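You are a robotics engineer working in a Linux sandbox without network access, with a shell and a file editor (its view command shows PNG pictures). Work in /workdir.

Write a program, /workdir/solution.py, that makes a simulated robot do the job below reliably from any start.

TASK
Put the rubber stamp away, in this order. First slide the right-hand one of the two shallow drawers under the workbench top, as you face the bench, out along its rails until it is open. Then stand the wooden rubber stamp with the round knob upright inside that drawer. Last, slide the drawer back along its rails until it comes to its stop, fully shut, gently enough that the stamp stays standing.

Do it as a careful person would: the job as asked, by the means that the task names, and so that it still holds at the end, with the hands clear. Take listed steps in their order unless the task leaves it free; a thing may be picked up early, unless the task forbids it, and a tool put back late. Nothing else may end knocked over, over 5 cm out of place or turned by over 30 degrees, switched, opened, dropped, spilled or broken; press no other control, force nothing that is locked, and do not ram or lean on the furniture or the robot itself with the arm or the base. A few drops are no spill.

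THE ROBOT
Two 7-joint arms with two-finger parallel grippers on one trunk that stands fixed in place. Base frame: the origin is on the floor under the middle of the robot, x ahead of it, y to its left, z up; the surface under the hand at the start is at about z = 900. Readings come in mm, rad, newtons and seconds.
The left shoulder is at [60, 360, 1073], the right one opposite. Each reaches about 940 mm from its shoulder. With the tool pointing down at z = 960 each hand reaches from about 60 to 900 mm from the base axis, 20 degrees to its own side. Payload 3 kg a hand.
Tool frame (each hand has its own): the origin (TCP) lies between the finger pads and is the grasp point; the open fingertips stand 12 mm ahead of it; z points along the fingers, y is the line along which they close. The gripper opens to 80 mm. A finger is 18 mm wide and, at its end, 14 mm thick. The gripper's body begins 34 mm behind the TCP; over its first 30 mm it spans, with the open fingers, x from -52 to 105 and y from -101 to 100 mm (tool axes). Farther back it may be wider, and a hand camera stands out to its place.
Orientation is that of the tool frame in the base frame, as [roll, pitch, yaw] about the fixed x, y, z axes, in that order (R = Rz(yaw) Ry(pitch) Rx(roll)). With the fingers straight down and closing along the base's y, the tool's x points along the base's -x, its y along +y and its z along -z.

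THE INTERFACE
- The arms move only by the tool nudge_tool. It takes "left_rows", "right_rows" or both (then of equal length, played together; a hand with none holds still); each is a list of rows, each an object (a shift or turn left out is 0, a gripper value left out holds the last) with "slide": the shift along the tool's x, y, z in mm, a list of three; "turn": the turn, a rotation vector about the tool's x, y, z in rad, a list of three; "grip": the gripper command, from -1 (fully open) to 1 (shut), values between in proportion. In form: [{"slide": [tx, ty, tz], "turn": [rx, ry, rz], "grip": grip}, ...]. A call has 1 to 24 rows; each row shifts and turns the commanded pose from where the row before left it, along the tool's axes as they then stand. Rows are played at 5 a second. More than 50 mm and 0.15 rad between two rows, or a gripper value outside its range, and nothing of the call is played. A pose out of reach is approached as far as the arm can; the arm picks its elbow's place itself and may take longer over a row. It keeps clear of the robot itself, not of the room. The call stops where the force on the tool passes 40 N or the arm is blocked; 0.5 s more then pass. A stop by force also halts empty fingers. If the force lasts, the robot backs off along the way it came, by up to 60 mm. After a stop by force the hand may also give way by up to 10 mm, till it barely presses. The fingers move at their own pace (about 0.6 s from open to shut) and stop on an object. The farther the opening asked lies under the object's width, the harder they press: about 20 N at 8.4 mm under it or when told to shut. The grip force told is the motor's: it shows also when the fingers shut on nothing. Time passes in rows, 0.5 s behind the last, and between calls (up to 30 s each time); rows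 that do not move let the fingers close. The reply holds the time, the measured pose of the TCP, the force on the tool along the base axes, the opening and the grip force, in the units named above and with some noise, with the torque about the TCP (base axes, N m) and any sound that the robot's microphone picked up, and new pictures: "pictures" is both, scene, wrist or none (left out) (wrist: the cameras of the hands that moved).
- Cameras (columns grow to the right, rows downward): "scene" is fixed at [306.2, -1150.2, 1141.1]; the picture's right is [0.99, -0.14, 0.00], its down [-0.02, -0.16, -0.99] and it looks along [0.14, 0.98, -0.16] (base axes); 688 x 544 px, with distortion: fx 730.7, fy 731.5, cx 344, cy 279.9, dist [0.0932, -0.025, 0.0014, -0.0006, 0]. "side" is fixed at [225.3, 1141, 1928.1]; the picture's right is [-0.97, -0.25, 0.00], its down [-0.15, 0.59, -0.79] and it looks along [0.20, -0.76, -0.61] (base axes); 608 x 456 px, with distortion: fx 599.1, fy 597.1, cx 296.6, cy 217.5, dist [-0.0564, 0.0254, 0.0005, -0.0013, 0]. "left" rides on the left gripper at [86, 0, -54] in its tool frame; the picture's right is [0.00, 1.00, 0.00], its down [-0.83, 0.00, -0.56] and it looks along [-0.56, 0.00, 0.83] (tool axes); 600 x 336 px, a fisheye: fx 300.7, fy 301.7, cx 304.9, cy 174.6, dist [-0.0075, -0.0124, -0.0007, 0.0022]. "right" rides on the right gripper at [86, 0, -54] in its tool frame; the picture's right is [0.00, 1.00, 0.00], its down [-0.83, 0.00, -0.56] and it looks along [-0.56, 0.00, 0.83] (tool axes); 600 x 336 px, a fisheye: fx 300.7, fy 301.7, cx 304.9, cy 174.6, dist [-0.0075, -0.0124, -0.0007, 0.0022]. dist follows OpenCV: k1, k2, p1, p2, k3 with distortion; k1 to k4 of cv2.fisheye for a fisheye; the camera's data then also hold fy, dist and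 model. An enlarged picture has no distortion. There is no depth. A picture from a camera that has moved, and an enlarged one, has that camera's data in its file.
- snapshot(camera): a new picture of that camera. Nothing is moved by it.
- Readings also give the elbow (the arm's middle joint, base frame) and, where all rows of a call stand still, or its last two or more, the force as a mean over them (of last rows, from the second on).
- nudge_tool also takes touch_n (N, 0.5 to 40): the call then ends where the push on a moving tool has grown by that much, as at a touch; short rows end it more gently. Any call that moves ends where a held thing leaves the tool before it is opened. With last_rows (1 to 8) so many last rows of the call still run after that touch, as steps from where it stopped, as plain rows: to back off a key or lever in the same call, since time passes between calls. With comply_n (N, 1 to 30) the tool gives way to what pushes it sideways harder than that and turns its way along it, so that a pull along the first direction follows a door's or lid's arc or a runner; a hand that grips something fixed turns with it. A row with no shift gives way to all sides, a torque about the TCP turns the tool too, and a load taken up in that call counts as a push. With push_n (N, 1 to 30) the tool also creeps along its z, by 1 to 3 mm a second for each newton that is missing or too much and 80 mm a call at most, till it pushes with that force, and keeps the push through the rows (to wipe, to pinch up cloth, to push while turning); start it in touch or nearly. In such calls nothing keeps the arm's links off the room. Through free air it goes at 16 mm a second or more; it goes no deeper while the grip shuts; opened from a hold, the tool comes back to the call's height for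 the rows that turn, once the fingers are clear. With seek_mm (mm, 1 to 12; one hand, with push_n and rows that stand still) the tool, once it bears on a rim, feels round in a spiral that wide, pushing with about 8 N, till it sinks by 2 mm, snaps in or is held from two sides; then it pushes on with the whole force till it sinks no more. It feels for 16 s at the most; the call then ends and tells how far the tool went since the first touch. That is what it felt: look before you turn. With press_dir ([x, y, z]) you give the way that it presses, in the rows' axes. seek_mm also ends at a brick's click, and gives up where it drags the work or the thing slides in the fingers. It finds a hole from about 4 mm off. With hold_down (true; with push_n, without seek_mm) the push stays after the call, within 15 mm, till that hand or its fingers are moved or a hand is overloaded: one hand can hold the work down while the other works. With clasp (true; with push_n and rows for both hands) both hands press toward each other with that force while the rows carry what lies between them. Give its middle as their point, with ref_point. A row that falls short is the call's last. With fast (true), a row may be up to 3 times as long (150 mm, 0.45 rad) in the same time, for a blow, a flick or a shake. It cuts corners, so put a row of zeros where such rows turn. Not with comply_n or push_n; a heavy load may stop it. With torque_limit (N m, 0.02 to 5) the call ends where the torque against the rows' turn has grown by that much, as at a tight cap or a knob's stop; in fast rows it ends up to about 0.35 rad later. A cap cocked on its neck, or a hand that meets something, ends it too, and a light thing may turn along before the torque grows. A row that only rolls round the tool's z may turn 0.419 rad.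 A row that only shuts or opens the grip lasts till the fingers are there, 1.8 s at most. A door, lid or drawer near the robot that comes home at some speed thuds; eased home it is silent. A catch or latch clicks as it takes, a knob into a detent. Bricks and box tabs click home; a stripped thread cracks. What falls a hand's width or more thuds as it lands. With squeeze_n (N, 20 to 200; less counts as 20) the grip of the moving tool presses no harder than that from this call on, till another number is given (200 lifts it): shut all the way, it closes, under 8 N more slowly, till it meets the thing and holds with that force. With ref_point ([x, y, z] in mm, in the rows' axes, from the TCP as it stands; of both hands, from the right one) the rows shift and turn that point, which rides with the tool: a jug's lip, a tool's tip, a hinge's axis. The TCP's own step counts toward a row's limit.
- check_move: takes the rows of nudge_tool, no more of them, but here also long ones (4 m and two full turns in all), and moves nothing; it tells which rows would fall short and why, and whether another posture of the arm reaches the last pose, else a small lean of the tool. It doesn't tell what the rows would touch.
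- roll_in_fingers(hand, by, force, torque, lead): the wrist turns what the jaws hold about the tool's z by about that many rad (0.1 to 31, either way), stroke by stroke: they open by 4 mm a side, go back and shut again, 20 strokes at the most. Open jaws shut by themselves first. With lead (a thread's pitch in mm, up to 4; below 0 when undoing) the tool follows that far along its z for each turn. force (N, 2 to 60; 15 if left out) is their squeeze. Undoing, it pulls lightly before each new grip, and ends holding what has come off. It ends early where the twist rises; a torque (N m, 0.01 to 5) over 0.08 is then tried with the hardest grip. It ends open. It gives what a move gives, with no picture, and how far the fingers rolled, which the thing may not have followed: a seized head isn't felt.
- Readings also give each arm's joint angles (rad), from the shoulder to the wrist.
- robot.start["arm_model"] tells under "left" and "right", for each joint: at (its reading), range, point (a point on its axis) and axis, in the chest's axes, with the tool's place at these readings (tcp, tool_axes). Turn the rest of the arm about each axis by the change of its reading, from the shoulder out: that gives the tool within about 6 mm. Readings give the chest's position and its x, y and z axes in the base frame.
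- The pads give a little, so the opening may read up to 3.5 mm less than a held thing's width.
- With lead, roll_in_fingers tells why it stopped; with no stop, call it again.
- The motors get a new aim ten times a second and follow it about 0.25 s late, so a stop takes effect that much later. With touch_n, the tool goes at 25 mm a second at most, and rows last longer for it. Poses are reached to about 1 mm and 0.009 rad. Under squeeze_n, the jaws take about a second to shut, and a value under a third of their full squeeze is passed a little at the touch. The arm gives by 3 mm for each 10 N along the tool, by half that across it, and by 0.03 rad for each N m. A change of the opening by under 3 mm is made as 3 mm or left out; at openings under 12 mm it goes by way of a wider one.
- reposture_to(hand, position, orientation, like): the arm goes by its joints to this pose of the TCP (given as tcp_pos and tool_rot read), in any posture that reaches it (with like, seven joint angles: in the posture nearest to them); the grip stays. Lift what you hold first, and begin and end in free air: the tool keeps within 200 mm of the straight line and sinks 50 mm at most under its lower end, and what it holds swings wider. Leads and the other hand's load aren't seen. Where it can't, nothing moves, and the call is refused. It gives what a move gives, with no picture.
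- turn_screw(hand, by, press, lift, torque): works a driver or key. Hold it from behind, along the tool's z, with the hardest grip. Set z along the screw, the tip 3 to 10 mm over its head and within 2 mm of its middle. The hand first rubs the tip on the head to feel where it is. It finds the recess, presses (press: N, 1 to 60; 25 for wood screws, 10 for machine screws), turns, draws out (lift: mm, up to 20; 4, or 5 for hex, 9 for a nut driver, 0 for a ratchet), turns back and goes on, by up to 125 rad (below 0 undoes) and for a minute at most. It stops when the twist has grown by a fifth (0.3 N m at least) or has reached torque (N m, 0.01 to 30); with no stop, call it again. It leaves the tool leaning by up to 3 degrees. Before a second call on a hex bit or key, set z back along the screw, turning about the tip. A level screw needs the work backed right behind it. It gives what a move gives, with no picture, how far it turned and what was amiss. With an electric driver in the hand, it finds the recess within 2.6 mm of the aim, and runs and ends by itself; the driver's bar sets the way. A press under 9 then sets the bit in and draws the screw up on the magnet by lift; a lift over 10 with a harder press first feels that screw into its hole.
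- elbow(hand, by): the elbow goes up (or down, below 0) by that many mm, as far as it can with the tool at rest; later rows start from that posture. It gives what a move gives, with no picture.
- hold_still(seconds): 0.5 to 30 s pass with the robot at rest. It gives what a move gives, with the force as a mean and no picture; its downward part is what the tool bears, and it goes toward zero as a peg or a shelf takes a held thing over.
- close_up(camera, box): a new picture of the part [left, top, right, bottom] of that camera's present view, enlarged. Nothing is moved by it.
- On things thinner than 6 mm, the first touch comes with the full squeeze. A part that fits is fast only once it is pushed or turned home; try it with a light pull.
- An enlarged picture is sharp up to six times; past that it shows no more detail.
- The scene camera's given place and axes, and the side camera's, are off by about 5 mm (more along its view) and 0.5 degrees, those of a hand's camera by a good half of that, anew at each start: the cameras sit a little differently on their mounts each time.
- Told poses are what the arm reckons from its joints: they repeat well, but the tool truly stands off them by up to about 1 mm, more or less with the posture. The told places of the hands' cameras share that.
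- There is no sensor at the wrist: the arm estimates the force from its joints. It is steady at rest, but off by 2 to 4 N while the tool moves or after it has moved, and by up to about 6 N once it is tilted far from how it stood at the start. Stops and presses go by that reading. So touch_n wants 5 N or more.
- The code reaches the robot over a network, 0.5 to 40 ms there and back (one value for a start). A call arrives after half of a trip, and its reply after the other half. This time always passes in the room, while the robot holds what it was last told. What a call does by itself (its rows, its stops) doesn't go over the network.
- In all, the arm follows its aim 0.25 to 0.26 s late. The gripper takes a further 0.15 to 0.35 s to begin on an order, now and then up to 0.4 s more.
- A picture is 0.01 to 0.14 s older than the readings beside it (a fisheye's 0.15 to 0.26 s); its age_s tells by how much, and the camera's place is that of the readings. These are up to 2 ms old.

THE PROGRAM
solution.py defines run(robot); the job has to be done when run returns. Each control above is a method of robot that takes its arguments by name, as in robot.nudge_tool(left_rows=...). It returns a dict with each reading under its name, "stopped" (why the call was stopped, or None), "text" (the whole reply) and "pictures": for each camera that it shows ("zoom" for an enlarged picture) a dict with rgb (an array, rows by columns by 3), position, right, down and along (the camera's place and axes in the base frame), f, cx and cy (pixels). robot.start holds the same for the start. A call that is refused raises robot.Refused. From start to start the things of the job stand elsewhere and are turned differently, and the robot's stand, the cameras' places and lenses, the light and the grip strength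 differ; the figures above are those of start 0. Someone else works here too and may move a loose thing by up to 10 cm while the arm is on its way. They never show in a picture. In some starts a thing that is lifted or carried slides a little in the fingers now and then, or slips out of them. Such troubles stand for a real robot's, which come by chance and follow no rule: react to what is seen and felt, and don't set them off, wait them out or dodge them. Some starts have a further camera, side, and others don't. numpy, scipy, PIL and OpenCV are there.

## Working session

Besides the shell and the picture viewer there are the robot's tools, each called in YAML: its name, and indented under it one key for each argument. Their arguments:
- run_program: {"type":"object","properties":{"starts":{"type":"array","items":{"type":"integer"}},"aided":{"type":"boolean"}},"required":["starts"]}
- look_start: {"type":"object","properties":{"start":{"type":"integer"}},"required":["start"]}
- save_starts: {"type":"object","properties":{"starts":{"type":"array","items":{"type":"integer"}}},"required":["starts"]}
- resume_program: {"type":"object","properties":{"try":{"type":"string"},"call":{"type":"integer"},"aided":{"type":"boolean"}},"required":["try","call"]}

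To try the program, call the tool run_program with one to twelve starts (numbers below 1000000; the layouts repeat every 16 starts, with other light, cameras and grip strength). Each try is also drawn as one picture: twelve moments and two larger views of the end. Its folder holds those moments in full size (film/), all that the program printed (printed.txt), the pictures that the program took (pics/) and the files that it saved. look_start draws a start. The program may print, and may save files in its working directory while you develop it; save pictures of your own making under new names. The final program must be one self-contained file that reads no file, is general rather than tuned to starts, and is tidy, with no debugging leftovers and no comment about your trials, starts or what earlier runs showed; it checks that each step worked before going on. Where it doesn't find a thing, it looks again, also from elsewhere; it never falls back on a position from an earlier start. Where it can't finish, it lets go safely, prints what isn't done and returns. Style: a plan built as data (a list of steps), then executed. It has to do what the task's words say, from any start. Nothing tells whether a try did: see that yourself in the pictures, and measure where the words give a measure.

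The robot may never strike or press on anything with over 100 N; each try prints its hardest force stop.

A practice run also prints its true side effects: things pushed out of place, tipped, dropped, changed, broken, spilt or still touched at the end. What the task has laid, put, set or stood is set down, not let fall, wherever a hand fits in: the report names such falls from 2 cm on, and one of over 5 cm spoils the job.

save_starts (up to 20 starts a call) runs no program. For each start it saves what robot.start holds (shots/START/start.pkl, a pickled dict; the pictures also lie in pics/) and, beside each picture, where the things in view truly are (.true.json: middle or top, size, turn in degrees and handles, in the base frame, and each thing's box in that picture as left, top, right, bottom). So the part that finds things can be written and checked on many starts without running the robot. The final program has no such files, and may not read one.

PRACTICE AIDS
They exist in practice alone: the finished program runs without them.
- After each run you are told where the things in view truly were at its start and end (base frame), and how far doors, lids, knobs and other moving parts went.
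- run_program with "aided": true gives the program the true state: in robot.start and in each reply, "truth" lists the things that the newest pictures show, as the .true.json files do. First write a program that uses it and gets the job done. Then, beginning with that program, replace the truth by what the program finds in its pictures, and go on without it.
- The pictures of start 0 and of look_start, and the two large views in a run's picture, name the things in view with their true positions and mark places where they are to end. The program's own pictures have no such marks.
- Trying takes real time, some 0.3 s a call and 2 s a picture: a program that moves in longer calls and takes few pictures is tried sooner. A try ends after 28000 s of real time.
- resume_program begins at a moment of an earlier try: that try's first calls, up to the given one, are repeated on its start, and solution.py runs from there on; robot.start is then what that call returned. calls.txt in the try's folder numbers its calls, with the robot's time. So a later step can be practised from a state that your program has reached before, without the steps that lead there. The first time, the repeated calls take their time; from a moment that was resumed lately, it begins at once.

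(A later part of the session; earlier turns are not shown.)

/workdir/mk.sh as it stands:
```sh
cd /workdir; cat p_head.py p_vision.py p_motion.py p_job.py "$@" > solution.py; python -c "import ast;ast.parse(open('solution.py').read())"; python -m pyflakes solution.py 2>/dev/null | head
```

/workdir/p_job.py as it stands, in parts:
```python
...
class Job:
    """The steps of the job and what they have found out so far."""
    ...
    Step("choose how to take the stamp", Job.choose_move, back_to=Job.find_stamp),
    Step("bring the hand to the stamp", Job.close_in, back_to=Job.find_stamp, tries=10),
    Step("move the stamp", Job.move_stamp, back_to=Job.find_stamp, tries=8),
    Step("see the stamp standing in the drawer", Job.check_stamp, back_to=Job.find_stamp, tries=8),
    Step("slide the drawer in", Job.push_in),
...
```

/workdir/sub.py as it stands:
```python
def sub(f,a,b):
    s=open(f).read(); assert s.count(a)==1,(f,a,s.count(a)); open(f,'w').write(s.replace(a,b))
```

```bash
cd /workdir && python - <<'E'
from sub import sub
sub('p_job.py','Job.close_in, back_to=Job.find_stamp, tries=10','Job.close_in, back_to=Job.find_stamp, tries=12')
sub('p_job.py','Job.move_stamp, back_to=Job.find_stamp, tries=8','Job.move_stamp, back_to=Job.find_stamp, tries=10')
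sub('p_job.py','Job.check_stamp, back_to=Job.find_stamp, tries=8','Job.check_stamp, back_to=Job.find_stamp, tries=10')
E
sh mk.sh; awk 'length>120' solution.py; wc -l solution.py; tail -5 solution.py; grep -n -i "truth\|open(\|imwrite\|debug\|pickle" solution.py; cat p_vision.py
```

```text
1203 solution.py
            attempt(robot, Job.park_hands, job)
            print("Not done: " + "; ".join(step.what for step in PLAN[index:]) + ".")
            return
        index = actions.index(step.back_to or step.action)
    print("The stamp stands in the drawer and the drawer is shut.")
975:    def pull_open(self):


# ---------------------------------------------------------------- vision

FINGER_CORNERS = np.vstack([grid([-11, 11], [-2, 16], [-7, 13]), grid([-12, 12], [16, 34], [-34])])


def wood_tint(tints):
    """The wood's colour in a picture: the colour cast that best explains its wood and its greys."""
    casts = grid(span(0.18, 0.012), span(0.18, 0.012))

    def support(colour):
        return np.log(np.exp(-((tints - (colour + casts)[:, None]) ** 2).sum(-1) / 0.05 ** 2).mean(1) + 0.01)

    return WOOD + casts[np.argmax(support(WOOD) + 0.6 * support(GREY) - (casts ** 2).sum(1) / 0.15 ** 2)]


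class View:
    """A hand camera's picture: where its pixels look and what they seem to show."""

    def __init__(self, picture, tool_pos, tool_rot, opening, mount_error):
        self.axes = np.array([picture[key] for key in ("right", "down", "along")])
        self.position = picture["position"] + mount_error @ self.axes
        self.focal = np.array([picture["f"], picture["fy"]])
        self.centre = np.array([picture["cx"], picture["cy"]])
        self.lens = [*picture["dist"][::-1], 1.0]
        self.tool_pos, self.tool_rot, self.opening = tool_pos, tool_rot, opening

        colour = np.log(cv2.GaussianBlur(picture["rgb"].astype(np.float32), (0, 0), 1.0) + 4)
        self.shade = colour.mean(-1)
        clear = cv2.circle(np.zeros(self.shade.shape, np.uint8), self.centre.astype(int).tolist(),
                           int(1.05 * picture["f"]), 1, -1)
        for finger in self.on_fingers(FINGER_CORNERS):
            cv2.fillConvexPoly(clear, cv2.convexHull(self.project(finger).astype(np.int32)), 0)
        self.clear = clear > 0

        tint = -np.diff(colour)
        tint -= wood_tint(tint[self.clear][::150])
        warmth = tint @ STAMP_OVER_WOOD / (STAMP_OVER_WOOD @ STAMP_OVER_WOOD)
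        off_hue = np.abs(tint @ unit(STAMP_OVER_WOOD[::-1] * [1, -1]))
        self.wood = np.where(self.clear, np.clip(np.minimum(2 * warmth + 1.7, 2 - off_hue / 0.06), 0, 1), np.nan)
        red, yellow = np.moveaxis(tint, -1, 0)
        handle = np.minimum.reduce([4 * warmth - 1.8, 6 - 2 * warmth, 4 - off_hue / (0.02 + 0.012 * np.abs(warmth))])
        rubber = 20 * np.minimum.reduce([red - 0.22, 0.95 - red, 0.25 - np.abs(yellow + 0.05)])
        gaudy = np.uint8(yellow > 0.38 + 0.7 * np.clip(red, 0, 0.4))
        gaudy = cv2.dilate(cv2.erode(gaudy, np.ones((3, 3))), np.ones((7, 7)))
        self.stamp = np.where(gaudy, -1, np.clip(np.maximum(handle, rubber), -1, 1)) * self.clear

    def on_fingers(self, points):
        """Points given from a pad's face, in the base frame, for both fingers."""
        points = points + [0, self.opening / 2, 0]
        return self.tool_pos + np.array([points, points * [1, -1, 1]]) @ self.tool_rot.T

    def project(self, points):
        seen = (points - self.position) @ self.axes.T
        aside = np.linalg.norm(seen[..., :2], axis=-1, keepdims=True) + 1e-9
        angle = np.minimum(np.arctan2(aside, seen[..., 2:]), 1.5)
        return self.centre + self.focal * seen[..., :2] / aside * angle * np.polyval(self.lens, angle ** 2)

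    def hit(self, pixel, height):
        """Where a pixel's ray meets a level plane."""
        flat = (pixel - self.centre) / self.focal
        angle = bent = np.linalg.norm(flat) + 1e-9
        for _ in range(6):
            angle = bent / np.polyval(self.lens, angle ** 2)
        ray = np.append(flat / bent * np.sin(angle), np.cos(angle)) @ self.axes
        return self.position + ray * (height - self.position[2]) / min(ray[2], -1e-3)

    @staticmethod
    def read(image, pixels):
        return map_coordinates(image, [pixels[..., 1], pixels[..., 0]], order=1, cval=np.nan)

    def sample(self, image, points):
        return self.read(image, self.project(points))


def mean_seen(values, axis):
    """The mean of the values that are not NaN, or 0."""
    return np.nansum(values, axis) / np.maximum(np.isfinite(values).sum(axis), 1)


def fit_mount_error(view):
    """How far the camera sits from its told place, from where it sees the dark finger pads."""
    corners = view.on_fingers(PAD_OUTLINE)[:, :, None]
    rim = corners + np.linspace(0.12, 0.88, 6)[:, None] * (np.roll(corners, -1, 1) - corners)
    pixels = view.project(rim)
    outward = unit(pixels[:, :, -1:] - pixels[:, :, :1])[..., ::-1] * [1, -1]
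    outward *= np.sign(((pixels - pixels.mean((1, 2), keepdims=True)) * outward).sum((2, 3), keepdims=True))

    def contrast(errors):
        edge = view.project(rim - (errors @ view.axes)[..., None, None, None, :])
        step = view.read(view.shade, edge + 1.5 * outward) - view.read(view.shade, edge - 1.5 * outward)
        return mean_seen(np.tanh(2 * step), (-1, -2, -3))

    errors = grid(span(7, 0.7), span(7, 0.7), span(12, 3))
    error, quality = climb(contrast, errors[contrast(errors).argmax()], np.array([0.5, 0.5, 2]))
    return error if quality > 0.55 else None


def fit_outline(views):
    """The bench, by the strip of wood along its front that all views agree on, and if its right end was seen."""
    cell, middle, margin, nearest = 10.0, 200, 6, 20
    plane = grid(span(cell * middle, cell), span(cell * middle, cell), [TOP_Z - TOP_THICKNESS / 2])
    wood = np.fmin.reduce([view.sample(view.wood, plane) for view in views]).reshape(2 * middle + 1, -1)
    votes = np.nan_to_num(wood - 0.5).astype(np.float32)
    strip = np.full((margin + 14, margin + int(TOP_LENGTH / cell)), -1, np.float32)
    strip[margin:, margin:] = 1
    fits = []
    for yaw in span(np.radians(110), np.radians(2)):
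        turned = cv2.warpAffine(votes, cv2.getRotationMatrix2D((middle, middle), -np.degrees(yaw), 1), votes.shape)
        _, match, _, (left, ahead) = cv2.minMaxLoc(cv2.matchTemplate(turned[middle + nearest:], strip, cv2.TM_CCORR))
        fits.append((match / strip.size, yaw, (ahead + nearest + margin) * cell, (left - middle + margin) * cell))
    match, yaw, ahead, left = max(fits)
    require(match > 0.1, "no workbench top is in view")
    bench = Bench(np.zeros(3), yaw)
    bench.bar = bench.at(ahead + TOP_OVERHANG, left + BAR_FROM_END, TOP_Z - BAR_BELOW_TOP)
    beyond = bench.place(grid([20, 60, 100], -BAR_FROM_END - np.array([40, 80]), [BAR_BELOW_TOP]))
    return bench, (np.fmin.reduce([view.sample(view.wood, beyond) for view in views]) < 0.5).mean() > 0.6


def fit_edge(view, bench):
    """Turn and shift the bench's frame onto the top's lower front edge."""
    def moved(change):
        return Bench(bench.at(change[0]), bench.yaw + change[1])

    def contrast(change):
        edge = moved(change).place(grid([-TOP_OVERHANG], span(460, 10), [BAR_BELOW_TOP - TOP_THICKNESS]))
        across = np.array([1.5, 4, 8])[:, None, None] * bench.inward
        return np.nan_to_num(view.sample(view.wood, edge + across) - view.sample(view.wood, edge - across)).mean()

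    change, quality = climb(contrast, max(grid(span(60, 4), span(0.1, 0.01)), key=contrast), np.array([2, 0.005]))
    require(quality > 0.3, "the top's front edge is not where it seemed to be")
    return moved(change)


def fit_handle(views, bench, reach):
    """The middle of the handle's bar, by the glints of its bow; reach bounds the search along the bench's axes."""
    bow = np.array([[inward, side * left, 0.0] for side in (1, -1) for inward, left in HALF_BOW])
    glints = []
    for view in views:
        blur = 0.3 * BAR_RADIUS * view.focal[0] / np.linalg.norm(bench.bar - view.position)
        shade = np.log(np.exp(view.shade) + 15)
        ridges = np.abs(cv2.GaussianBlur(shade, (0, 0), 1.5) - shade)
        glints.append(np.where(view.clear, np.log(cv2.GaussianBlur(ridges, (0, 0), blur) + 0.004), np.nan))

    def contrast(shifts):
        points = bench.place(bow + shifts[..., None, :])
        total = 0
        for view, glint in zip(views, glints):
            aside = 2.2 * BAR_RADIUS * unit(np.cross(bench.bar - view.position, bench.axes[:, 1]))
            beside = np.fmax(view.sample(glint, points + aside), view.sample(glint, points - aside))
            total = total + np.nan_to_num(view.sample(glint, points) - beside).mean(-1)
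        return total / len(views)

    shifts = grid(*(span(length, 2) for length in reach))
    scores = contrast(shifts)
    return bench.place(shifts[scores.argmax()]), scores.max()


class Sighting:
    """A patch of the stamp's colours in a view, taken to lie on a surface at the given height."""

    def __init__(self, view, middle, area, surface):
        self.view, self.middle, self.area, self.surface = view, middle, area, surface
        self.spot = view.hit(middle, surface + 25)
        scale = view.focal[0] / np.linalg.norm(self.spot - view.position)
        self.size = area / scale ** 2
        self.corner, end = np.maximum(middle - 85 * scale, 0).astype(int), (middle + 85 * scale).astype(int)
        self.evidence = view.stamp[self.corner[1]:end[1], self.corner[0]:end[0]]

    def match(self, stamp):
        """Pixels that a pose explains less those it wrongly covers, and the pixels it should explain."""
        pixels = (16 * (self.view.project(stamp.outline) - self.corner)).astype(np.int32)
        block, neck, knob = np.split(pixels, np.cumsum([len(part) for part in STAMP_PARTS[:-1]]))
        cover, label = np.zeros((2, *self.evidence.shape), np.uint8)
        for part in (block, neck, knob):
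            cv2.fillConvexPoly(cover, cv2.convexHull(part), 255, cv2.LINE_AA, 4)
        facing = (self.view.position - stamp.knob) @ stamp.rot[:, 1]
        if abs(facing) > BLOCK[1]:
            cv2.fillConvexPoly(label, cv2.convexHull(block[BLOCK_CORNERS[:, 1] * facing > 0]), 255, cv2.LINE_AA, 4)
        weight = (cover - 0.9 * label * (self.evidence < 0)) / 255
        return (weight * self.evidence).sum(), weight.sum()

    def quality(self, stamp):
        """Near 1 where the pose covers just the patch."""
        explained, expected = self.match(stamp)
        return explained / max(expected, self.area)

    def fit(self, rest):
        """The best pose among those that rest in the given way."""
        def score(place):
            return self.match(Stamp.resting(*place, rest, self.surface))[0] / self.area

        def centred(yaw, below_knob):
            stamp = Stamp.resting(0, 0, yaw, rest, self.surface)
            middle = stamp.knob - below_knob * stamp.rot[:, 2]
            return np.append((self.view.hit(self.middle, middle[2]) - middle)[:2], yaw)

        starts = sorted((centred(*guess) for guess in grid(np.arange(12) * np.pi / 6, [8, 30, 52])), key=score)
        place, _ = max((climb(score, start, np.array([4, 4, 0.2])) for start in starts[-3:]), key=lambda fit: fit[1])
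        return Stamp.resting(*place, rest, self.surface)


def sightings(view, bench):
    """The patches in a view that could be the stamp, on the top or in the drawer."""
    coloured = cv2.morphologyEx((view.stamp > 0).astype(np.uint8), cv2.MORPH_OPEN, np.ones((3, 3)))
    _, _, stats, middles = cv2.connectedComponentsWithStats(coloured)
    for middle, area in zip(middles[1:], stats[1:, cv2.CC_STAT_AREA]):
        for surface, holds in ((bench.top_z, bench.on_top), (bench.floor_z, bench.in_drawer)):
            if area > 60 and view.position[2] > surface + 50:
                sighting = Sighting(view, middle, area, surface)
                in_sight = holds(sighting.spot) and not bench.hides(sighting.spot, view.position)
                if in_sight and 400 < sighting.size < 5000:
                    yield sighting


@dataclass
class Find:
    """A pose of the stamp and the sighting that it rests on."""
    stamp: Stamp
    sighting: Sighting

    @property
    def quality(self):
        return self.sighting.quality(self.stamp)


def fit_stamp(view, bench):
    """The poses of the stamp, resting on the top or in the drawer, that a view allows, the likeliest first."""
    finds = [Find(sighting.fit(rest), sighting) for sighting in sightings(view, bench) for rest in STAMP_RESTS]
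    finds = [find for find in finds if bench.on_top(find.stamp.knob) or bench.in_drawer(find.stamp.knob)]
    return sorted((find for find in finds if find.quality > 0.35), key=lambda find: -find.quality)


def borne_out(finds, earlier):
    """Of one view's finds, the one that is likeliest if an earlier view counts as well."""
    return max(finds, key=lambda find: find.quality + max(earlier.sighting.quality(find.stamp), 0))


def fit_propped(near, far):
    """Free a resting pose from its surface where two views agree on a better one, as on top of a flat thing."""
    def moved(change):
        stamp = Stamp(near.stamp.knob + change[:3], Rotation.from_rotvec(change[3:]).as_matrix() @ near.stamp.rot)
        return replace(stamp, knob=stamp.knob + max(near.sighting.surface - stamp.lowest, 0) * UP)

    def agreement(change):
        return near.sighting.quality(moved(change)) + far.sighting.quality(moved(change))

    toward_camera = np.append(unit(near.sighting.view.position - near.stamp.knob), np.zeros(3))
    change, agreed = max((climb(agreement, toward_camera * by, np.array([4, 4, 4, 0.15, 0.15, 0.15]))
                          for by in (0, 15, 35)), key=lambda fit: fit[1])
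    return Find(moved(change), near.sighting) if agreed > near.quality + far.quality + 0.1 else near
```

run_program:
  starts: [400,401,402,403,404,405,406,407]
  aided: false

```text
start 400: the program ran to its end; ended at 215 s after 119 calls; force stops 0; side effects: none; picture: runs/029_start400/film.png
truly, at the start (base frame, mm): right dispatch bench drawer middle [795.0, -9.0, 778.0], slid to 0.0 (shut 0.0, open 415.0); rubber stamp middle [799.0, 105.0, 939.0], turned -138.0 degrees; stock card middle [688.0, 200.0, 900.0], turned -85.0 degrees; stock card middle [698.0, 360.0, 900.0], turned -90.0 degrees; boxed bulb middle [728.0, 520.0, 957.0], turned -77.0 degrees; ink pad middle [882.0, 157.0, 907.0], turned -90.0 degrees; desk fan vanes middle [851.0, -370.0, 1165.0], turned to 0.0 degrees (shut 0.0, open 180.0); desk fan speed dial middle [823.0, -370.0, 947.0], turned to 0.0 degrees (shut 0.0, open 120.0); front open carton flap middle [903.0, 550.0, 1078.0], turned to 135.0 degrees (shut 0.0, open 150.0); ink pad lid middle [954.0, 157.0, 902.0], turned to 180.0 degrees (shut 0.0, open 180.0); boxed bulb middle [698.0, 630.0, 957.0], turned -90.0 degrees; desk fan middle [893.0, -370.0, 1099.0], turned -90.0 degrees; right open carton flap middle [1028.0, 400.0, 1082.0], turned to 118.0 degrees (shut 0.0, open 150.0); sponge middle [918.0, -80.0, 916.0]
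truly, at the end (base frame, mm): right dispatch bench drawer middle [795.0, -9.0, 778.0], slid to -0.0 (shut 0.0, open 415.0); rubber stamp middle [845.0, 101.0, 786.0], turned -118.0 degrees
truly, parts that move: right dispatch bench drawer slides from 0 (shut) to 415 (open) mm: 0 at the start, 0 to 415 on the way, -0 at the end; desk fan vanes turns from 0 (shut) to 180 (open) degrees: 0 at the start, 0 to 0 on the way, 0 at the end; desk fan speed dial turns from 0 (shut) to 120 (open) degrees: 0 at the start, 0 to 0 on the way, 0 at the end; front open carton flap turns from 0 (shut) to 150 (open) degrees: 135 at the start, 135 to 135 on the way, 135 at the end; ink pad lid turns from 0 (shut) to 180 (open) degrees: 180 at the start, 180 to 180 on the way, 180 at the end; right open carton flap turns from 0 (shut) to 150 (open) degrees: 118 at the start, 118 to 118 on the way, 118 at the end; spray bottle trigger turns from 0 (shut) to 20 (open) degrees: -0 at the start, -0 to -0 on the way, -0 at the end
The stamp stands in the drawer and the drawer is shut.

start 401: the program ran to its end; ended at 237 s after 120 calls; force stops 0; side effects: none; picture: runs/029_start401/film.png
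truly, at the start (base frame, mm): right dispatch bench drawer middle [795.0, 91.0, 778.0], slid to 0.0 (shut 0.0, open 415.0); rubber stamp middle [703.0, 91.0, 939.0], turned -91.0 degrees; stock card middle [688.0, 300.0, 900.0], turned -85.0 degrees; stock card middle [698.0, 460.0, 900.0], turned -90.0 degrees; desk fan vanes middle [851.0, -270.0, 1165.0], turned to 0.0 degrees (shut 0.0, open 180.0); desk fan speed dial middle [823.0, -270.0, 947.0], turned to 0.0 degrees (shut 0.0, open 120.0); ink pad middle [790.0, 210.0, 907.0], turned -90.0 degrees; boxed bulb middle [728.0, 620.0, 957.0], turned -77.0 degrees; desk fan middle [893.0, -270.0, 1099.0], turned -90.0 degrees
truly, at the end (base frame, mm): right dispatch bench drawer middle [795.0, 91.0, 778.0], slid to 0.0 (shut 0.0, open 415.0); rubber stamp middle [844.0, 87.0, 786.0], turned -103.0 degrees
truly, parts that move: right dispatch bench drawer slides from 0 (shut) to 415 (open) mm: 0 at the start, 0 to 415 on the way, 0 at the end; desk fan vanes turns from 0 (shut) to 180 (open) degrees: 0 at the start, 0 to 0 on the way, 0 at the end; desk fan speed dial turns from 0 (shut) to 120 (open) degrees: 0 at the start, 0 to 0 on the way, 0 at the end; ink pad lid turns from 0 (shut) to 180 (open) degrees: 180 at the start, 180 to 180 on the way, 180 at the end
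The stamp stands in the drawer and the drawer is shut.

start 402: the program ran to its end; ended at 216 s after 114 calls; force stops 0; side effects: none; picture: runs/029_start402/film.png
truly, at the start (base frame, mm): right dispatch bench drawer middle [795.0, 41.0, 778.0], slid to 0.0 (shut 0.0, open 415.0); rubber stamp middle [660.0, 70.0, 939.0], turned 54.0 degrees; stock card middle [688.0, 250.0, 900.0], turned -85.0 degrees; stock card middle [698.0, 410.0, 900.0], turned -90.0 degrees; boxed bulb middle [728.0, 570.0, 957.0], turned -77.0 degrees; desk fan vanes middle [851.0, -320.0, 1165.0], turned to 0.0 degrees (shut 0.0, open 180.0); desk fan speed dial middle [823.0, -320.0, 947.0], turned to 0.0 degrees (shut 0.0, open 120.0); desk fan middle [893.0, -320.0, 1099.0], turned -90.0 degrees; boxed bulb middle [698.0, 680.0, 957.0], turned -90.0 degrees; front open carton flap middle [903.0, 600.0, 1078.0], turned to 135.0 degrees (shut 0.0, open 150.0)
truly, at the end (base frame, mm): right dispatch bench drawer middle [795.0, 41.0, 778.0], slid to 0.0 (shut 0.0, open 415.0); rubber stamp middle [843.0, 65.0, 786.0], turned 42.0 degrees
truly, parts that move: right dispatch bench drawer slides from 0 (shut) to 415 (open) mm: 0 at the start, 0 to 415 on the way, 0 at the end; desk fan vanes turns from 0 (shut) to 180 (open) degrees: 0 at the start, 0 to 0 on the way, 0 at the end; desk fan speed dial turns from 0 (shut) to 120 (open) degrees: 0 at the start, 0 to 0 on the way, 0 at the end; front open carton flap turns from 0 (shut) to 150 (open) degrees: 135 at the start, 135 to 135 on the way, 135 at the end; ink pad lid turns from 0 (shut) to 180 (open) degrees: 180 at the start, 180 to 180 on the way, 180 at the end
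The stamp stands in the drawer and the drawer is shut.

start 403: the program ran to its end; ended at 231 s after 122 calls; force stops 0; side effects: none; picture: runs/029_start403/film.png
truly, at the start (base frame, mm): right dispatch bench drawer middle [845.0, 91.0, 778.0], slid to 0.0 (shut 0.0, open 415.0); rubber stamp middle [673.0, 169.0, 939.0], turned -167.0 degrees; stock card middle [738.0, 300.0, 900.0], turned -85.0 degrees; stock card middle [748.0, 460.0, 900.0], turned -90.0 degrees
truly, at the end (base frame, mm): right dispatch bench drawer middle [845.0, 91.0, 778.0], slid to -0.0 (shut 0.0, open 415.0); rubber stamp middle [893.0, 166.0, 786.0], turned -175.0 degrees
truly, parts that move: right dispatch bench drawer slides from 0 (shut) to 415 (open) mm: 0 at the start, 0 to 415 on the way, -0 at the end; desk fan speed dial turns from 0 (shut) to 120 (open) degrees: 0 at the start, 0 to 0 on the way, 0 at the end; ink pad lid turns from 0 (shut) to 180 (open) degrees: 180 at the start, 180 to 180 on the way, 180 at the end
The stamp stands in the drawer and the drawer is shut.

start 404: the program ran to its end; ended at 233 s after 120 calls; force stops 0; side effects: none; picture: runs/029_start404/film.png
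truly, at the start (base frame, mm): right dispatch bench drawer middle [845.0, 91.0, 778.0], slid to 0.0 (shut 0.0, open 415.0); rubber stamp middle [846.0, 276.0, 939.0], turned -33.0 degrees; desk fan vanes middle [901.0, -270.0, 1165.0], turned to 0.0 degrees (shut 0.0, open 180.0); stock card middle [748.0, 460.0, 900.0], turned -90.0 degrees; desk fan speed dial middle [873.0, -270.0, 947.0], turned to 0.0 degrees (shut 0.0, open 120.0); stock card middle [738.0, 300.0, 900.0], turned -85.0 degrees; boxed bulb middle [778.0, 620.0, 957.0], turned -77.0 degrees; desk fan middle [943.0, -270.0, 1099.0], turned -90.0 degrees
truly, at the end (base frame, mm): right dispatch bench drawer middle [845.0, 91.0, 778.0], slid to -0.0 (shut 0.0, open 415.0); rubber stamp middle [892.0, 238.0, 786.0], turned 18.0 degrees
truly, parts that move: right dispatch bench drawer slides from 0 (shut) to 415 (open) mm: 0 at the start, 0 to 415 on the way, -0 at the end; desk fan vanes turns from 0 (shut) to 180 (open) degrees: 0 at the start, 0 to 0 on the way, 0 at the end; desk fan speed dial turns from 0 (shut) to 120 (open) degrees: 0 at the start, 0 to 0 on the way, 0 at the end; ink pad lid turns from 0 (shut) to 180 (open) degrees: 180 at the start, 180 to 180 on the way, 180 at the end; right open carton flap turns from 0 (shut) to 150 (open) degrees: 118 at the start, 118 to 118 on the way, 118 at the end; front open carton flap turns from 0 (shut) to 150 (open) degrees: 135 at the start, 135 to 135 on the way, 135 at the end
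The stamp stands in the drawer and the drawer is shut.

start 405: the program ran to its end; ended at 227 s after 118 calls; force stops 0; side effects: none; picture: runs/029_start405/film.png
truly, at the start (base frame, mm): right dispatch bench drawer middle [845.0, 91.0, 778.0], slid to 0.0 (shut 0.0, open 415.0); rubber stamp middle [725.0, 88.0, 939.0], turned 86.0 degrees; desk fan vanes middle [901.0, -270.0, 1165.0], turned to 0.0 degrees (shut 0.0, open 180.0); stock card middle [738.0, 300.0, 900.0], turned -85.0 degrees; desk fan speed dial middle [873.0, -270.0, 947.0], turned to 0.0 degrees (shut 0.0, open 120.0); stock card middle [748.0, 460.0, 900.0], turned -90.0 degrees; desk fan middle [943.0, -270.0, 1099.0], turned -90.0 degrees; sponge middle [968.0, 20.0, 916.0]; boxed bulb middle [778.0, 620.0, 957.0], turned -77.0 degrees; ink pad middle [875.0, 210.0, 907.0], turned -90.0 degrees
truly, at the end (base frame, mm): right dispatch bench drawer middle [845.0, 91.0, 778.0], slid to 0.0 (shut 0.0, open 415.0); rubber stamp middle [895.0, 87.0, 786.0], turned 75.0 degrees
truly, parts that move: right dispatch bench drawer slides from 0 (shut) to 415 (open) mm: 0 at the start, 0 to 415 on the way, 0 at the end; desk fan vanes turns from 0 (shut) to 180 (open) degrees: 0 at the start, 0 to 0 on the way, 0 at the end; desk fan speed dial turns from 0 (shut) to 120 (open) degrees: 0 at the start, 0 to 0 on the way, 0 at the end; ink pad lid turns from 0 (shut) to 180 (open) degrees: 180 at the start, 180 to 180 on the way, 180 at the end
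The stamp stands in the drawer and the drawer is shut.

start 406: the program ran to its end; ended at 222 s after 116 calls; force stops 0; side effects: none; picture: runs/029_start406/film.png
truly, at the start (base frame, mm): right dispatch bench drawer middle [745.0, 141.0, 778.0], slid to 0.0 (shut 0.0, open 415.0); rubber stamp middle [704.0, 122.0, 939.0], turned -122.0 degrees; desk fan vanes middle [801.0, -220.0, 1165.0], turned to 0.0 degrees (shut 0.0, open 180.0); desk fan speed dial middle [773.0, -220.0, 947.0], turned to 0.0 degrees (shut 0.0, open 120.0); stock card middle [638.0, 350.0, 900.0], turned -85.0 degrees; desk fan middle [843.0, -220.0, 1099.0], turned -90.0 degrees; stock card middle [648.0, 510.0, 900.0], turned -90.0 degrees; sponge middle [868.0, 70.0, 916.0]; ink pad middle [832.0, 210.0, 907.0], turned -90.0 degrees; boxed bulb middle [678.0, 670.0, 957.0], turned -77.0 degrees; ink pad lid middle [904.0, 210.0, 902.0], turned to 180.0 degrees (shut 0.0, open 180.0)
truly, at the end (base frame, mm): right dispatch bench drawer middle [745.0, 141.0, 778.0], slid to 0.0 (shut 0.0, open 415.0); rubber stamp middle [794.0, 124.0, 786.0], turned -138.0 degrees; stock card middle [638.0, 350.0, 900.0], turned -85.0 degrees; stock card middle [648.0, 510.0, 900.0], turned -90.0 degrees
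truly, parts that move: right dispatch bench drawer slides from 0 (shut) to 415 (open) mm: 0 at the start, 0 to 415 on the way, 0 at the end; desk fan vanes turns from 0 (shut) to 180 (open) degrees: 0 at the start, 0 to 0 on the way, 0 at the end; desk fan speed dial turns from 0 (shut) to 120 (open) degrees: 0 at the start, 0 to 0 on the way, 0 at the end; ink pad lid turns from 0 (shut) to 180 (open) degrees: 180 at the start, 180 to 180 on the way, 180 at the end; spray bottle trigger turns from 0 (shut) to 20 (open) degrees: -0 at the start, -0 to -0 on the way, -0 at the end
The stamp stands in the drawer and the drawer is shut.

start 407: the program ran to its end; ended at 227 s after 121 calls; force stops 0; side effects: none; picture: runs/029_start407/film.png
truly, at the start (base frame, mm): right dispatch bench drawer middle [845.0, 91.0, 778.0], slid to 0.0 (shut 0.0, open 415.0); rubber stamp middle [698.0, -8.0, 939.0], turned -38.0 degrees; stock card middle [738.0, 300.0, 900.0], turned -85.0 degrees; desk fan vanes middle [901.0, -270.0, 1165.0], turned to 0.0 degrees (shut 0.0, open 180.0); desk fan speed dial middle [873.0, -270.0, 947.0], turned to 0.0 degrees (shut 0.0, open 120.0); stock card middle [748.0, 460.0, 900.0], turned -90.0 degrees; desk fan middle [943.0, -270.0, 1099.0], turned -90.0 degrees; boxed bulb middle [778.0, 620.0, 957.0], turned -77.0 degrees; ink pad middle [932.0, 163.0, 907.0], turned -90.0 degrees
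truly, at the end (base frame, mm): right dispatch bench drawer middle [845.0, 91.0, 778.0], slid to 0.0 (shut 0.0, open 415.0); rubber stamp middle [893.0, -4.0, 786.0], turned -26.0 degrees
truly, parts that move: right dispatch bench drawer slides from 0 (shut) to 415 (open) mm: 0 at the start, 0 to 415 on the way, 0 at the end; desk fan vanes turns from 0 (shut) to 180 (open) degrees: 0 at the start, 0 to 0 on the way, 0 at the end; desk fan speed dial turns from 0 (shut) to 120 (open) degrees: 0 at the start, 0 to 0 on the way, 0 at the end; ink pad lid turns from 0 (shut) to 180 (open) degrees: 180 at the start, 180 to 180 on the way, 180 at the end
The stamp stands in the drawer and the drawer is shut.
```

run_program:
  starts: [408,409,410,411,412,413,414,415]
  aided: false

```text
start 408: the program ran to its end; ended at 231 s after 124 calls; force stops 0; side effects: none; picture: runs/030_start408/film.png
truly, at the start (base frame, mm): right dispatch bench drawer middle [745.0, 141.0, 778.0], slid to 0.0 (shut 0.0, open 415.0); rubber stamp middle [867.0, 366.0, 939.0], turned -29.0 degrees; desk fan vanes middle [801.0, -220.0, 1165.0], turned to 0.0 degrees (shut 0.0, open 180.0); desk fan speed dial middle [773.0, -220.0, 947.0], turned to 0.0 degrees (shut 0.0, open 120.0); desk fan middle [843.0, -220.0, 1099.0], turned -90.0 degrees; sponge middle [868.0, 70.0, 916.0]; stock card middle [638.0, 350.0, 900.0], turned -85.0 degrees; stock card middle [648.0, 510.0, 900.0], turned -90.0 degrees
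truly, at the end (base frame, mm): right dispatch bench drawer middle [745.0, 141.0, 778.0], slid to 0.0 (shut 0.0, open 415.0); rubber stamp middle [795.0, 292.0, 786.0], turned 16.0 degrees; stock card middle [638.0, 350.0, 900.0], turned -85.0 degrees; stock card middle [648.0, 510.0, 900.0], turned -90.0 degrees
truly, parts that move: right dispatch bench drawer slides from 0 (shut) to 415 (open) mm: 0 at the start, 0 to 415 on the way, 0 at the end; desk fan vanes turns from 0 (shut) to 180 (open) degrees: 0 at the start, 0 to 0 on the way, 0 at the end; desk fan speed dial turns from 0 (shut) to 120 (open) degrees: 0 at the start, 0 to 0 on the way, 0 at the end; right open carton flap turns from 0 (shut) to 150 (open) degrees: 118 at the start, 118 to 118 on the way, 118 at the end; ink pad lid turns from 0 (shut) to 180 (open) degrees: 180 at the start, 180 to 180 on the way, 180 at the end; front open carton flap turns from 0 (shut) to 150 (open) degrees: 135 at the start, 135 to 135 on the way, 135 at the end
The stamp stands in the drawer and the drawer is shut.

start 409: the program ran to its end; ended at 298 s after 174 calls; force stops 0; side effects: none; picture: runs/030_start409/film.png
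truly, at the start (base frame, mm): right dispatch bench drawer middle [795.0, 91.0, 778.0], slid to 0.0 (shut 0.0, open 415.0); rubber stamp middle [809.0, 33.0, 939.0], turned -177.0 degrees; stock card middle [688.0, 300.0, 900.0], turned -85.0 degrees; stock card middle [698.0, 460.0, 900.0], turned -90.0 degrees; desk fan speed dial middle [823.0, -270.0, 947.0], turned to 0.0 degrees (shut 0.0, open 120.0); desk fan vanes middle [851.0, -270.0, 1165.0], turned to 0.0 degrees (shut 0.0, open 180.0); ink pad middle [798.0, 210.0, 907.0], turned -90.0 degrees; desk fan middle [893.0, -270.0, 1099.0], turned -90.0 degrees; boxed bulb middle [728.0, 620.0, 957.0], turned -77.0 degrees; ink pad lid middle [870.0, 210.0, 902.0], turned to 180.0 degrees (shut 0.0, open 180.0)
truly, at the end (base frame, mm): right dispatch bench drawer middle [795.0, 91.0, 778.0], slid to 0.0 (shut 0.0, open 415.0); rubber stamp middle [843.0, 36.0, 786.0], turned 0.0 degrees
truly, parts that move: right dispatch bench drawer slides from 0 (shut) to 415 (open) mm: 0 at the start, 0 to 415 on the way, 0 at the end; desk fan speed dial turns from 0 (shut) to 120 (open) degrees: 0 at the start, 0 to 0 on the way, 0 at the end; desk fan vanes turns from 0 (shut) to 180 (open) degrees: 0 at the start, 0 to 0 on the way, 0 at the end; ink pad lid turns from 0 (shut) to 180 (open) degrees: 180 at the start, 180 to 180 on the way, 180 at the end; spray bottle trigger turns from 0 (shut) to 20 (open) degrees: -0 at the start, -0 to -0 on the way, -0 at the end
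Could not move the stamp: the held thing left the tool.
Could not see the stamp standing in the drawer: it does not stand there yet.
The stamp stands in the drawer and the drawer is shut.

start 410: the program ran to its end; ended at 218 s after 115 calls; force stops 0; side effects: none; picture: runs/030_start410/film.png
truly, at the start (base frame, mm): right dispatch bench drawer middle [795.0, 41.0, 778.0], slid to 0.0 (shut 0.0, open 415.0); rubber stamp middle [716.0, 8.0, 939.0], turned 46.0 degrees; desk fan vanes middle [851.0, -320.0, 1165.0], turned to 0.0 degrees (shut 0.0, open 180.0); desk fan speed dial middle [823.0, -320.0, 947.0], turned to 0.0 degrees (shut 0.0, open 120.0); stock card middle [688.0, 250.0, 900.0], turned -85.0 degrees; stock card middle [698.0, 410.0, 900.0], turned -90.0 degrees; desk fan middle [893.0, -320.0, 1099.0], turned -90.0 degrees; boxed bulb middle [728.0, 570.0, 957.0], turned -77.0 degrees; ink pad middle [830.0, 160.0, 907.0], turned -90.0 degrees
truly, at the end (base frame, mm): right dispatch bench drawer middle [795.0, 41.0, 778.0], slid to 0.0 (shut 0.0, open 415.0); rubber stamp middle [845.0, 8.0, 786.0], turned 31.0 degrees
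truly, parts that move: right dispatch bench drawer slides from 0 (shut) to 415 (open) mm: 0 at the start, 0 to 415 on the way, 0 at the end; desk fan vanes turns from 0 (shut) to 180 (open) degrees: 0 at the start, 0 to 0 on the way, 0 at the end; desk fan speed dial turns from 0 (shut) to 120 (open) degrees: 0 at the start, 0 to 0 on the way, 0 at the end; ink pad lid turns from 0 (shut) to 180 (open) degrees: 180 at the start, 180 to 180 on the way, 180 at the end
The stamp stands in the drawer and the drawer is shut.

start 411: the program ran to its end; ended at 228 s after 118 calls; force stops 0; side effects: none; picture: runs/030_start411/film.png
truly, at the start (base frame, mm): right dispatch bench drawer middle [845.0, 41.0, 778.0], slid to 0.0 (shut 0.0, open 415.0); rubber stamp middle [795.0, -70.0, 939.0], turned -35.0 degrees; stock card middle [738.0, 250.0, 900.0], turned -85.0 degrees; stock card middle [748.0, 410.0, 900.0], turned -90.0 degrees; boxed bulb middle [778.0, 570.0, 957.0], turned -77.0 degrees; ink pad middle [841.0, 160.0, 907.0], turned -90.0 degrees; desk fan vanes middle [901.0, -320.0, 1165.0], turned to 0.0 degrees (shut 0.0, open 180.0); ink pad lid middle [913.0, 160.0, 902.0], turned to 180.0 degrees (shut 0.0, open 180.0); desk fan speed dial middle [873.0, -320.0, 947.0], turned to 0.0 degrees (shut 0.0, open 120.0)
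truly, at the end (base frame, mm): right dispatch bench drawer middle [845.0, 41.0, 778.0], slid to 0.0 (shut 0.0, open 415.0); rubber stamp middle [892.0, -67.0, 786.0], turned 34.0 degrees
truly, parts that move: right dispatch bench drawer slides from 0 (shut) to 415 (open) mm: 0 at the start, 0 to 415 on the way, 0 at the end; desk fan vanes turns from 0 (shut) to 180 (open) degrees: 0 at the start, 0 to 0 on the way, 0 at the end; ink pad lid turns from 0 (shut) to 180 (open) degrees: 180 at the start, 180 to 180 on the way, 180 at the end; desk fan speed dial turns from 0 (shut) to 120 (open) degrees: 0 at the start, 0 to 0 on the way, 0 at the end; spray bottle trigger turns from 0 (shut) to 20 (open) degrees: -0 at the start, -0 to -0 on the way, -0 at the end
The stamp stands in the drawer and the drawer is shut.

start 412: the program ran to its end; ended at 199 s after 110 calls; force stops 0; side effects: none; picture: runs/030_start412/film.png
truly, at the start (base frame, mm): right dispatch bench drawer middle [895.0, -9.0, 778.0], slid to 0.0 (shut 0.0, open 415.0); rubber stamp middle [757.0, -24.0, 939.0], turned -129.0 degrees; stock card middle [788.0, 200.0, 900.0], turned -85.0 degrees; stock card middle [798.0, 360.0, 900.0], turned -90.0 degrees; desk fan vanes middle [951.0, -370.0, 1165.0], turned to 0.0 degrees (shut 0.0, open 180.0); desk fan speed dial middle [923.0, -370.0, 947.0], turned to 0.0 degrees (shut 0.0, open 120.0)
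truly, at the end (base frame, mm): right dispatch bench drawer middle [895.0, -9.0, 778.0], slid to 0.0 (shut 0.0, open 415.0); rubber stamp middle [944.0, -23.0, 786.0], turned -156.0 degrees
truly, parts that move: right dispatch bench drawer slides from 0 (shut) to 415 (open) mm: 0 at the start, 0 to 415 on the way, 0 at the end; desk fan vanes turns from 0 (shut) to 180 (open) degrees: 0 at the start, 0 to 0 on the way, 0 at the end; desk fan speed dial turns from 0 (shut) to 120 (open) degrees: 0 at the start, 0 to 0 on the way, 0 at the end; ink pad lid turns from 0 (shut) to 180 (open) degrees: 180 at the start, 180 to 180 on the way, 180 at the end
The stamp stands in the drawer and the drawer is shut.

start 413: the program ran to its end; ended at 226 s after 120 calls; force stops 0; side effects: none; picture: runs/030_start413/film.png
truly, at the start (base frame, mm): right dispatch bench drawer middle [845.0, 41.0, 778.0], slid to 0.0 (shut 0.0, open 415.0); rubber stamp middle [917.0, 277.0, 939.0], turned -76.0 degrees; stock card middle [738.0, 250.0, 900.0], turned -85.0 degrees; stock card middle [748.0, 410.0, 900.0], turned -90.0 degrees
truly, at the end (base frame, mm): right dispatch bench drawer middle [845.0, 41.0, 778.0], slid to 0.0 (shut 0.0, open 415.0); rubber stamp middle [897.0, 195.0, 786.0], turned -26.0 degrees
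truly, parts that move: right dispatch bench drawer slides from 0 (shut) to 415 (open) mm: 0 at the start, 0 to 415 on the way, 0 at the end; ink pad lid turns from 0 (shut) to 180 (open) degrees: 180 at the start, 180 to 180 on the way, 180 at the end; desk fan speed dial turns from 0 (shut) to 120 (open) degrees: 0 at the start, 0 to 0 on the way, 0 at the end; front open carton flap turns from 0 (shut) to 150 (open) degrees: 135 at the start, 135 to 135 on the way, 135 at the end; right open carton flap turns from 0 (shut) to 150 (open) degrees: 118 at the start, 118 to 118 on the way, 118 at the end
The stamp stands in the drawer and the drawer is shut.

start 414: the program ran to its end; ended at 242 s after 117 calls; force stops 0; side effects: none; picture: runs/030_start414/film.png
truly, at the start (base frame, mm): right dispatch bench drawer middle [845.0, 91.0, 778.0], slid to 0.0 (shut 0.0, open 415.0); rubber stamp middle [864.0, 83.0, 939.0], turned 128.0 degrees; desk fan vanes middle [901.0, -270.0, 1165.0], turned to 0.0 degrees (shut 0.0, open 180.0); desk fan speed dial middle [873.0, -270.0, 947.0], turned to 0.0 degrees (shut 0.0, open 120.0); stock card middle [738.0, 300.0, 900.0], turned -85.0 degrees; stock card middle [748.0, 460.0, 900.0], turned -90.0 degrees; desk fan middle [943.0, -270.0, 1099.0], turned -90.0 degrees; boxed bulb middle [778.0, 620.0, 957.0], turned -77.0 degrees
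truly, at the end (base frame, mm): right dispatch bench drawer middle [845.0, 91.0, 778.0], slid to 0.0 (shut 0.0, open 415.0); rubber stamp middle [892.0, 84.0, 786.0], turned 57.0 degrees
truly, parts that move: right dispatch bench drawer slides from 0 (shut) to 415 (open) mm: 0 at the start, 0 to 415 on the way, 0 at the end; desk fan vanes turns from 0 (shut) to 180 (open) degrees: 0 at the start, 0 to 0 on the way, 0 at the end; desk fan speed dial turns from 0 (shut) to 120 (open) degrees: 0 at the start, 0 to 0 on the way, 0 at the end; ink pad lid turns from 0 (shut) to 180 (open) degrees: 180 at the start, 180 to 180 on the way, 180 at the end; spray bottle trigger turns from 0 (shut) to 20 (open) degrees: -0 at the start, -0 to -0 on the way, -0 at the end
The stamp stands in the drawer and the drawer is shut.

start 415: the program ran to its end; ended at 177 s after 105 calls; force stops 0; side effects: none; picture: runs/030_start415/film.png
truly, at the start (base frame, mm): right dispatch bench drawer middle [662.0, -533.0, 778.0], slid to 0.0 (shut 0.0, open 415.0); rubber stamp middle [486.0, -561.0, 939.0], turned 123.0 degrees; stock card middle [734.0, -310.0, 900.0], turned -130.0 degrees; stock card middle [854.0, -204.0, 900.0], turned -135.0 degrees; desk fan vanes middle [446.0, -828.0, 1165.0], turned to 0.0 degrees (shut 0.0, open 180.0); boxed bulb middle [989.0, -112.0, 957.0], turned -122.0 degrees; desk fan speed dial middle [426.0, -808.0, 947.0], turned to 0.0 degrees (shut 0.0, open 120.0)
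truly, at the end (base frame, mm): right dispatch bench drawer middle [662.0, -533.0, 778.0], slid to 0.0 (shut 0.0, open 415.0); rubber stamp middle [532.0, -606.0, 786.0], turned 103.0 degrees; desk fan vanes middle [446.0, -828.0, 1165.0], turned to 0.0 degrees (shut 0.0, open 180.0)
truly, parts that move: right dispatch bench drawer slides from 0 (shut) to 415 (open) mm: 0 at the start, 0 to 238 on the way, 0 at the end; desk fan vanes turns from 0 (shut) to 180 (open) degrees: 0 at the start, 0 to 0 on the way, 0 at the end; desk fan speed dial turns from 0 (shut) to 120 (open) degrees: 0 at the start, 0 to 0 on the way, 0 at the end; ink pad lid turns from 0 (shut) to 180 (open) degrees: 180 at the start, 180 to 180 on the way, 180 at the end; spray bottle trigger turns from 0 (shut) to 20 (open) degrees: -0 at the start, -0 to -0 on the way, -0 at the end
The stamp stands in the drawer and the drawer is shut.
```

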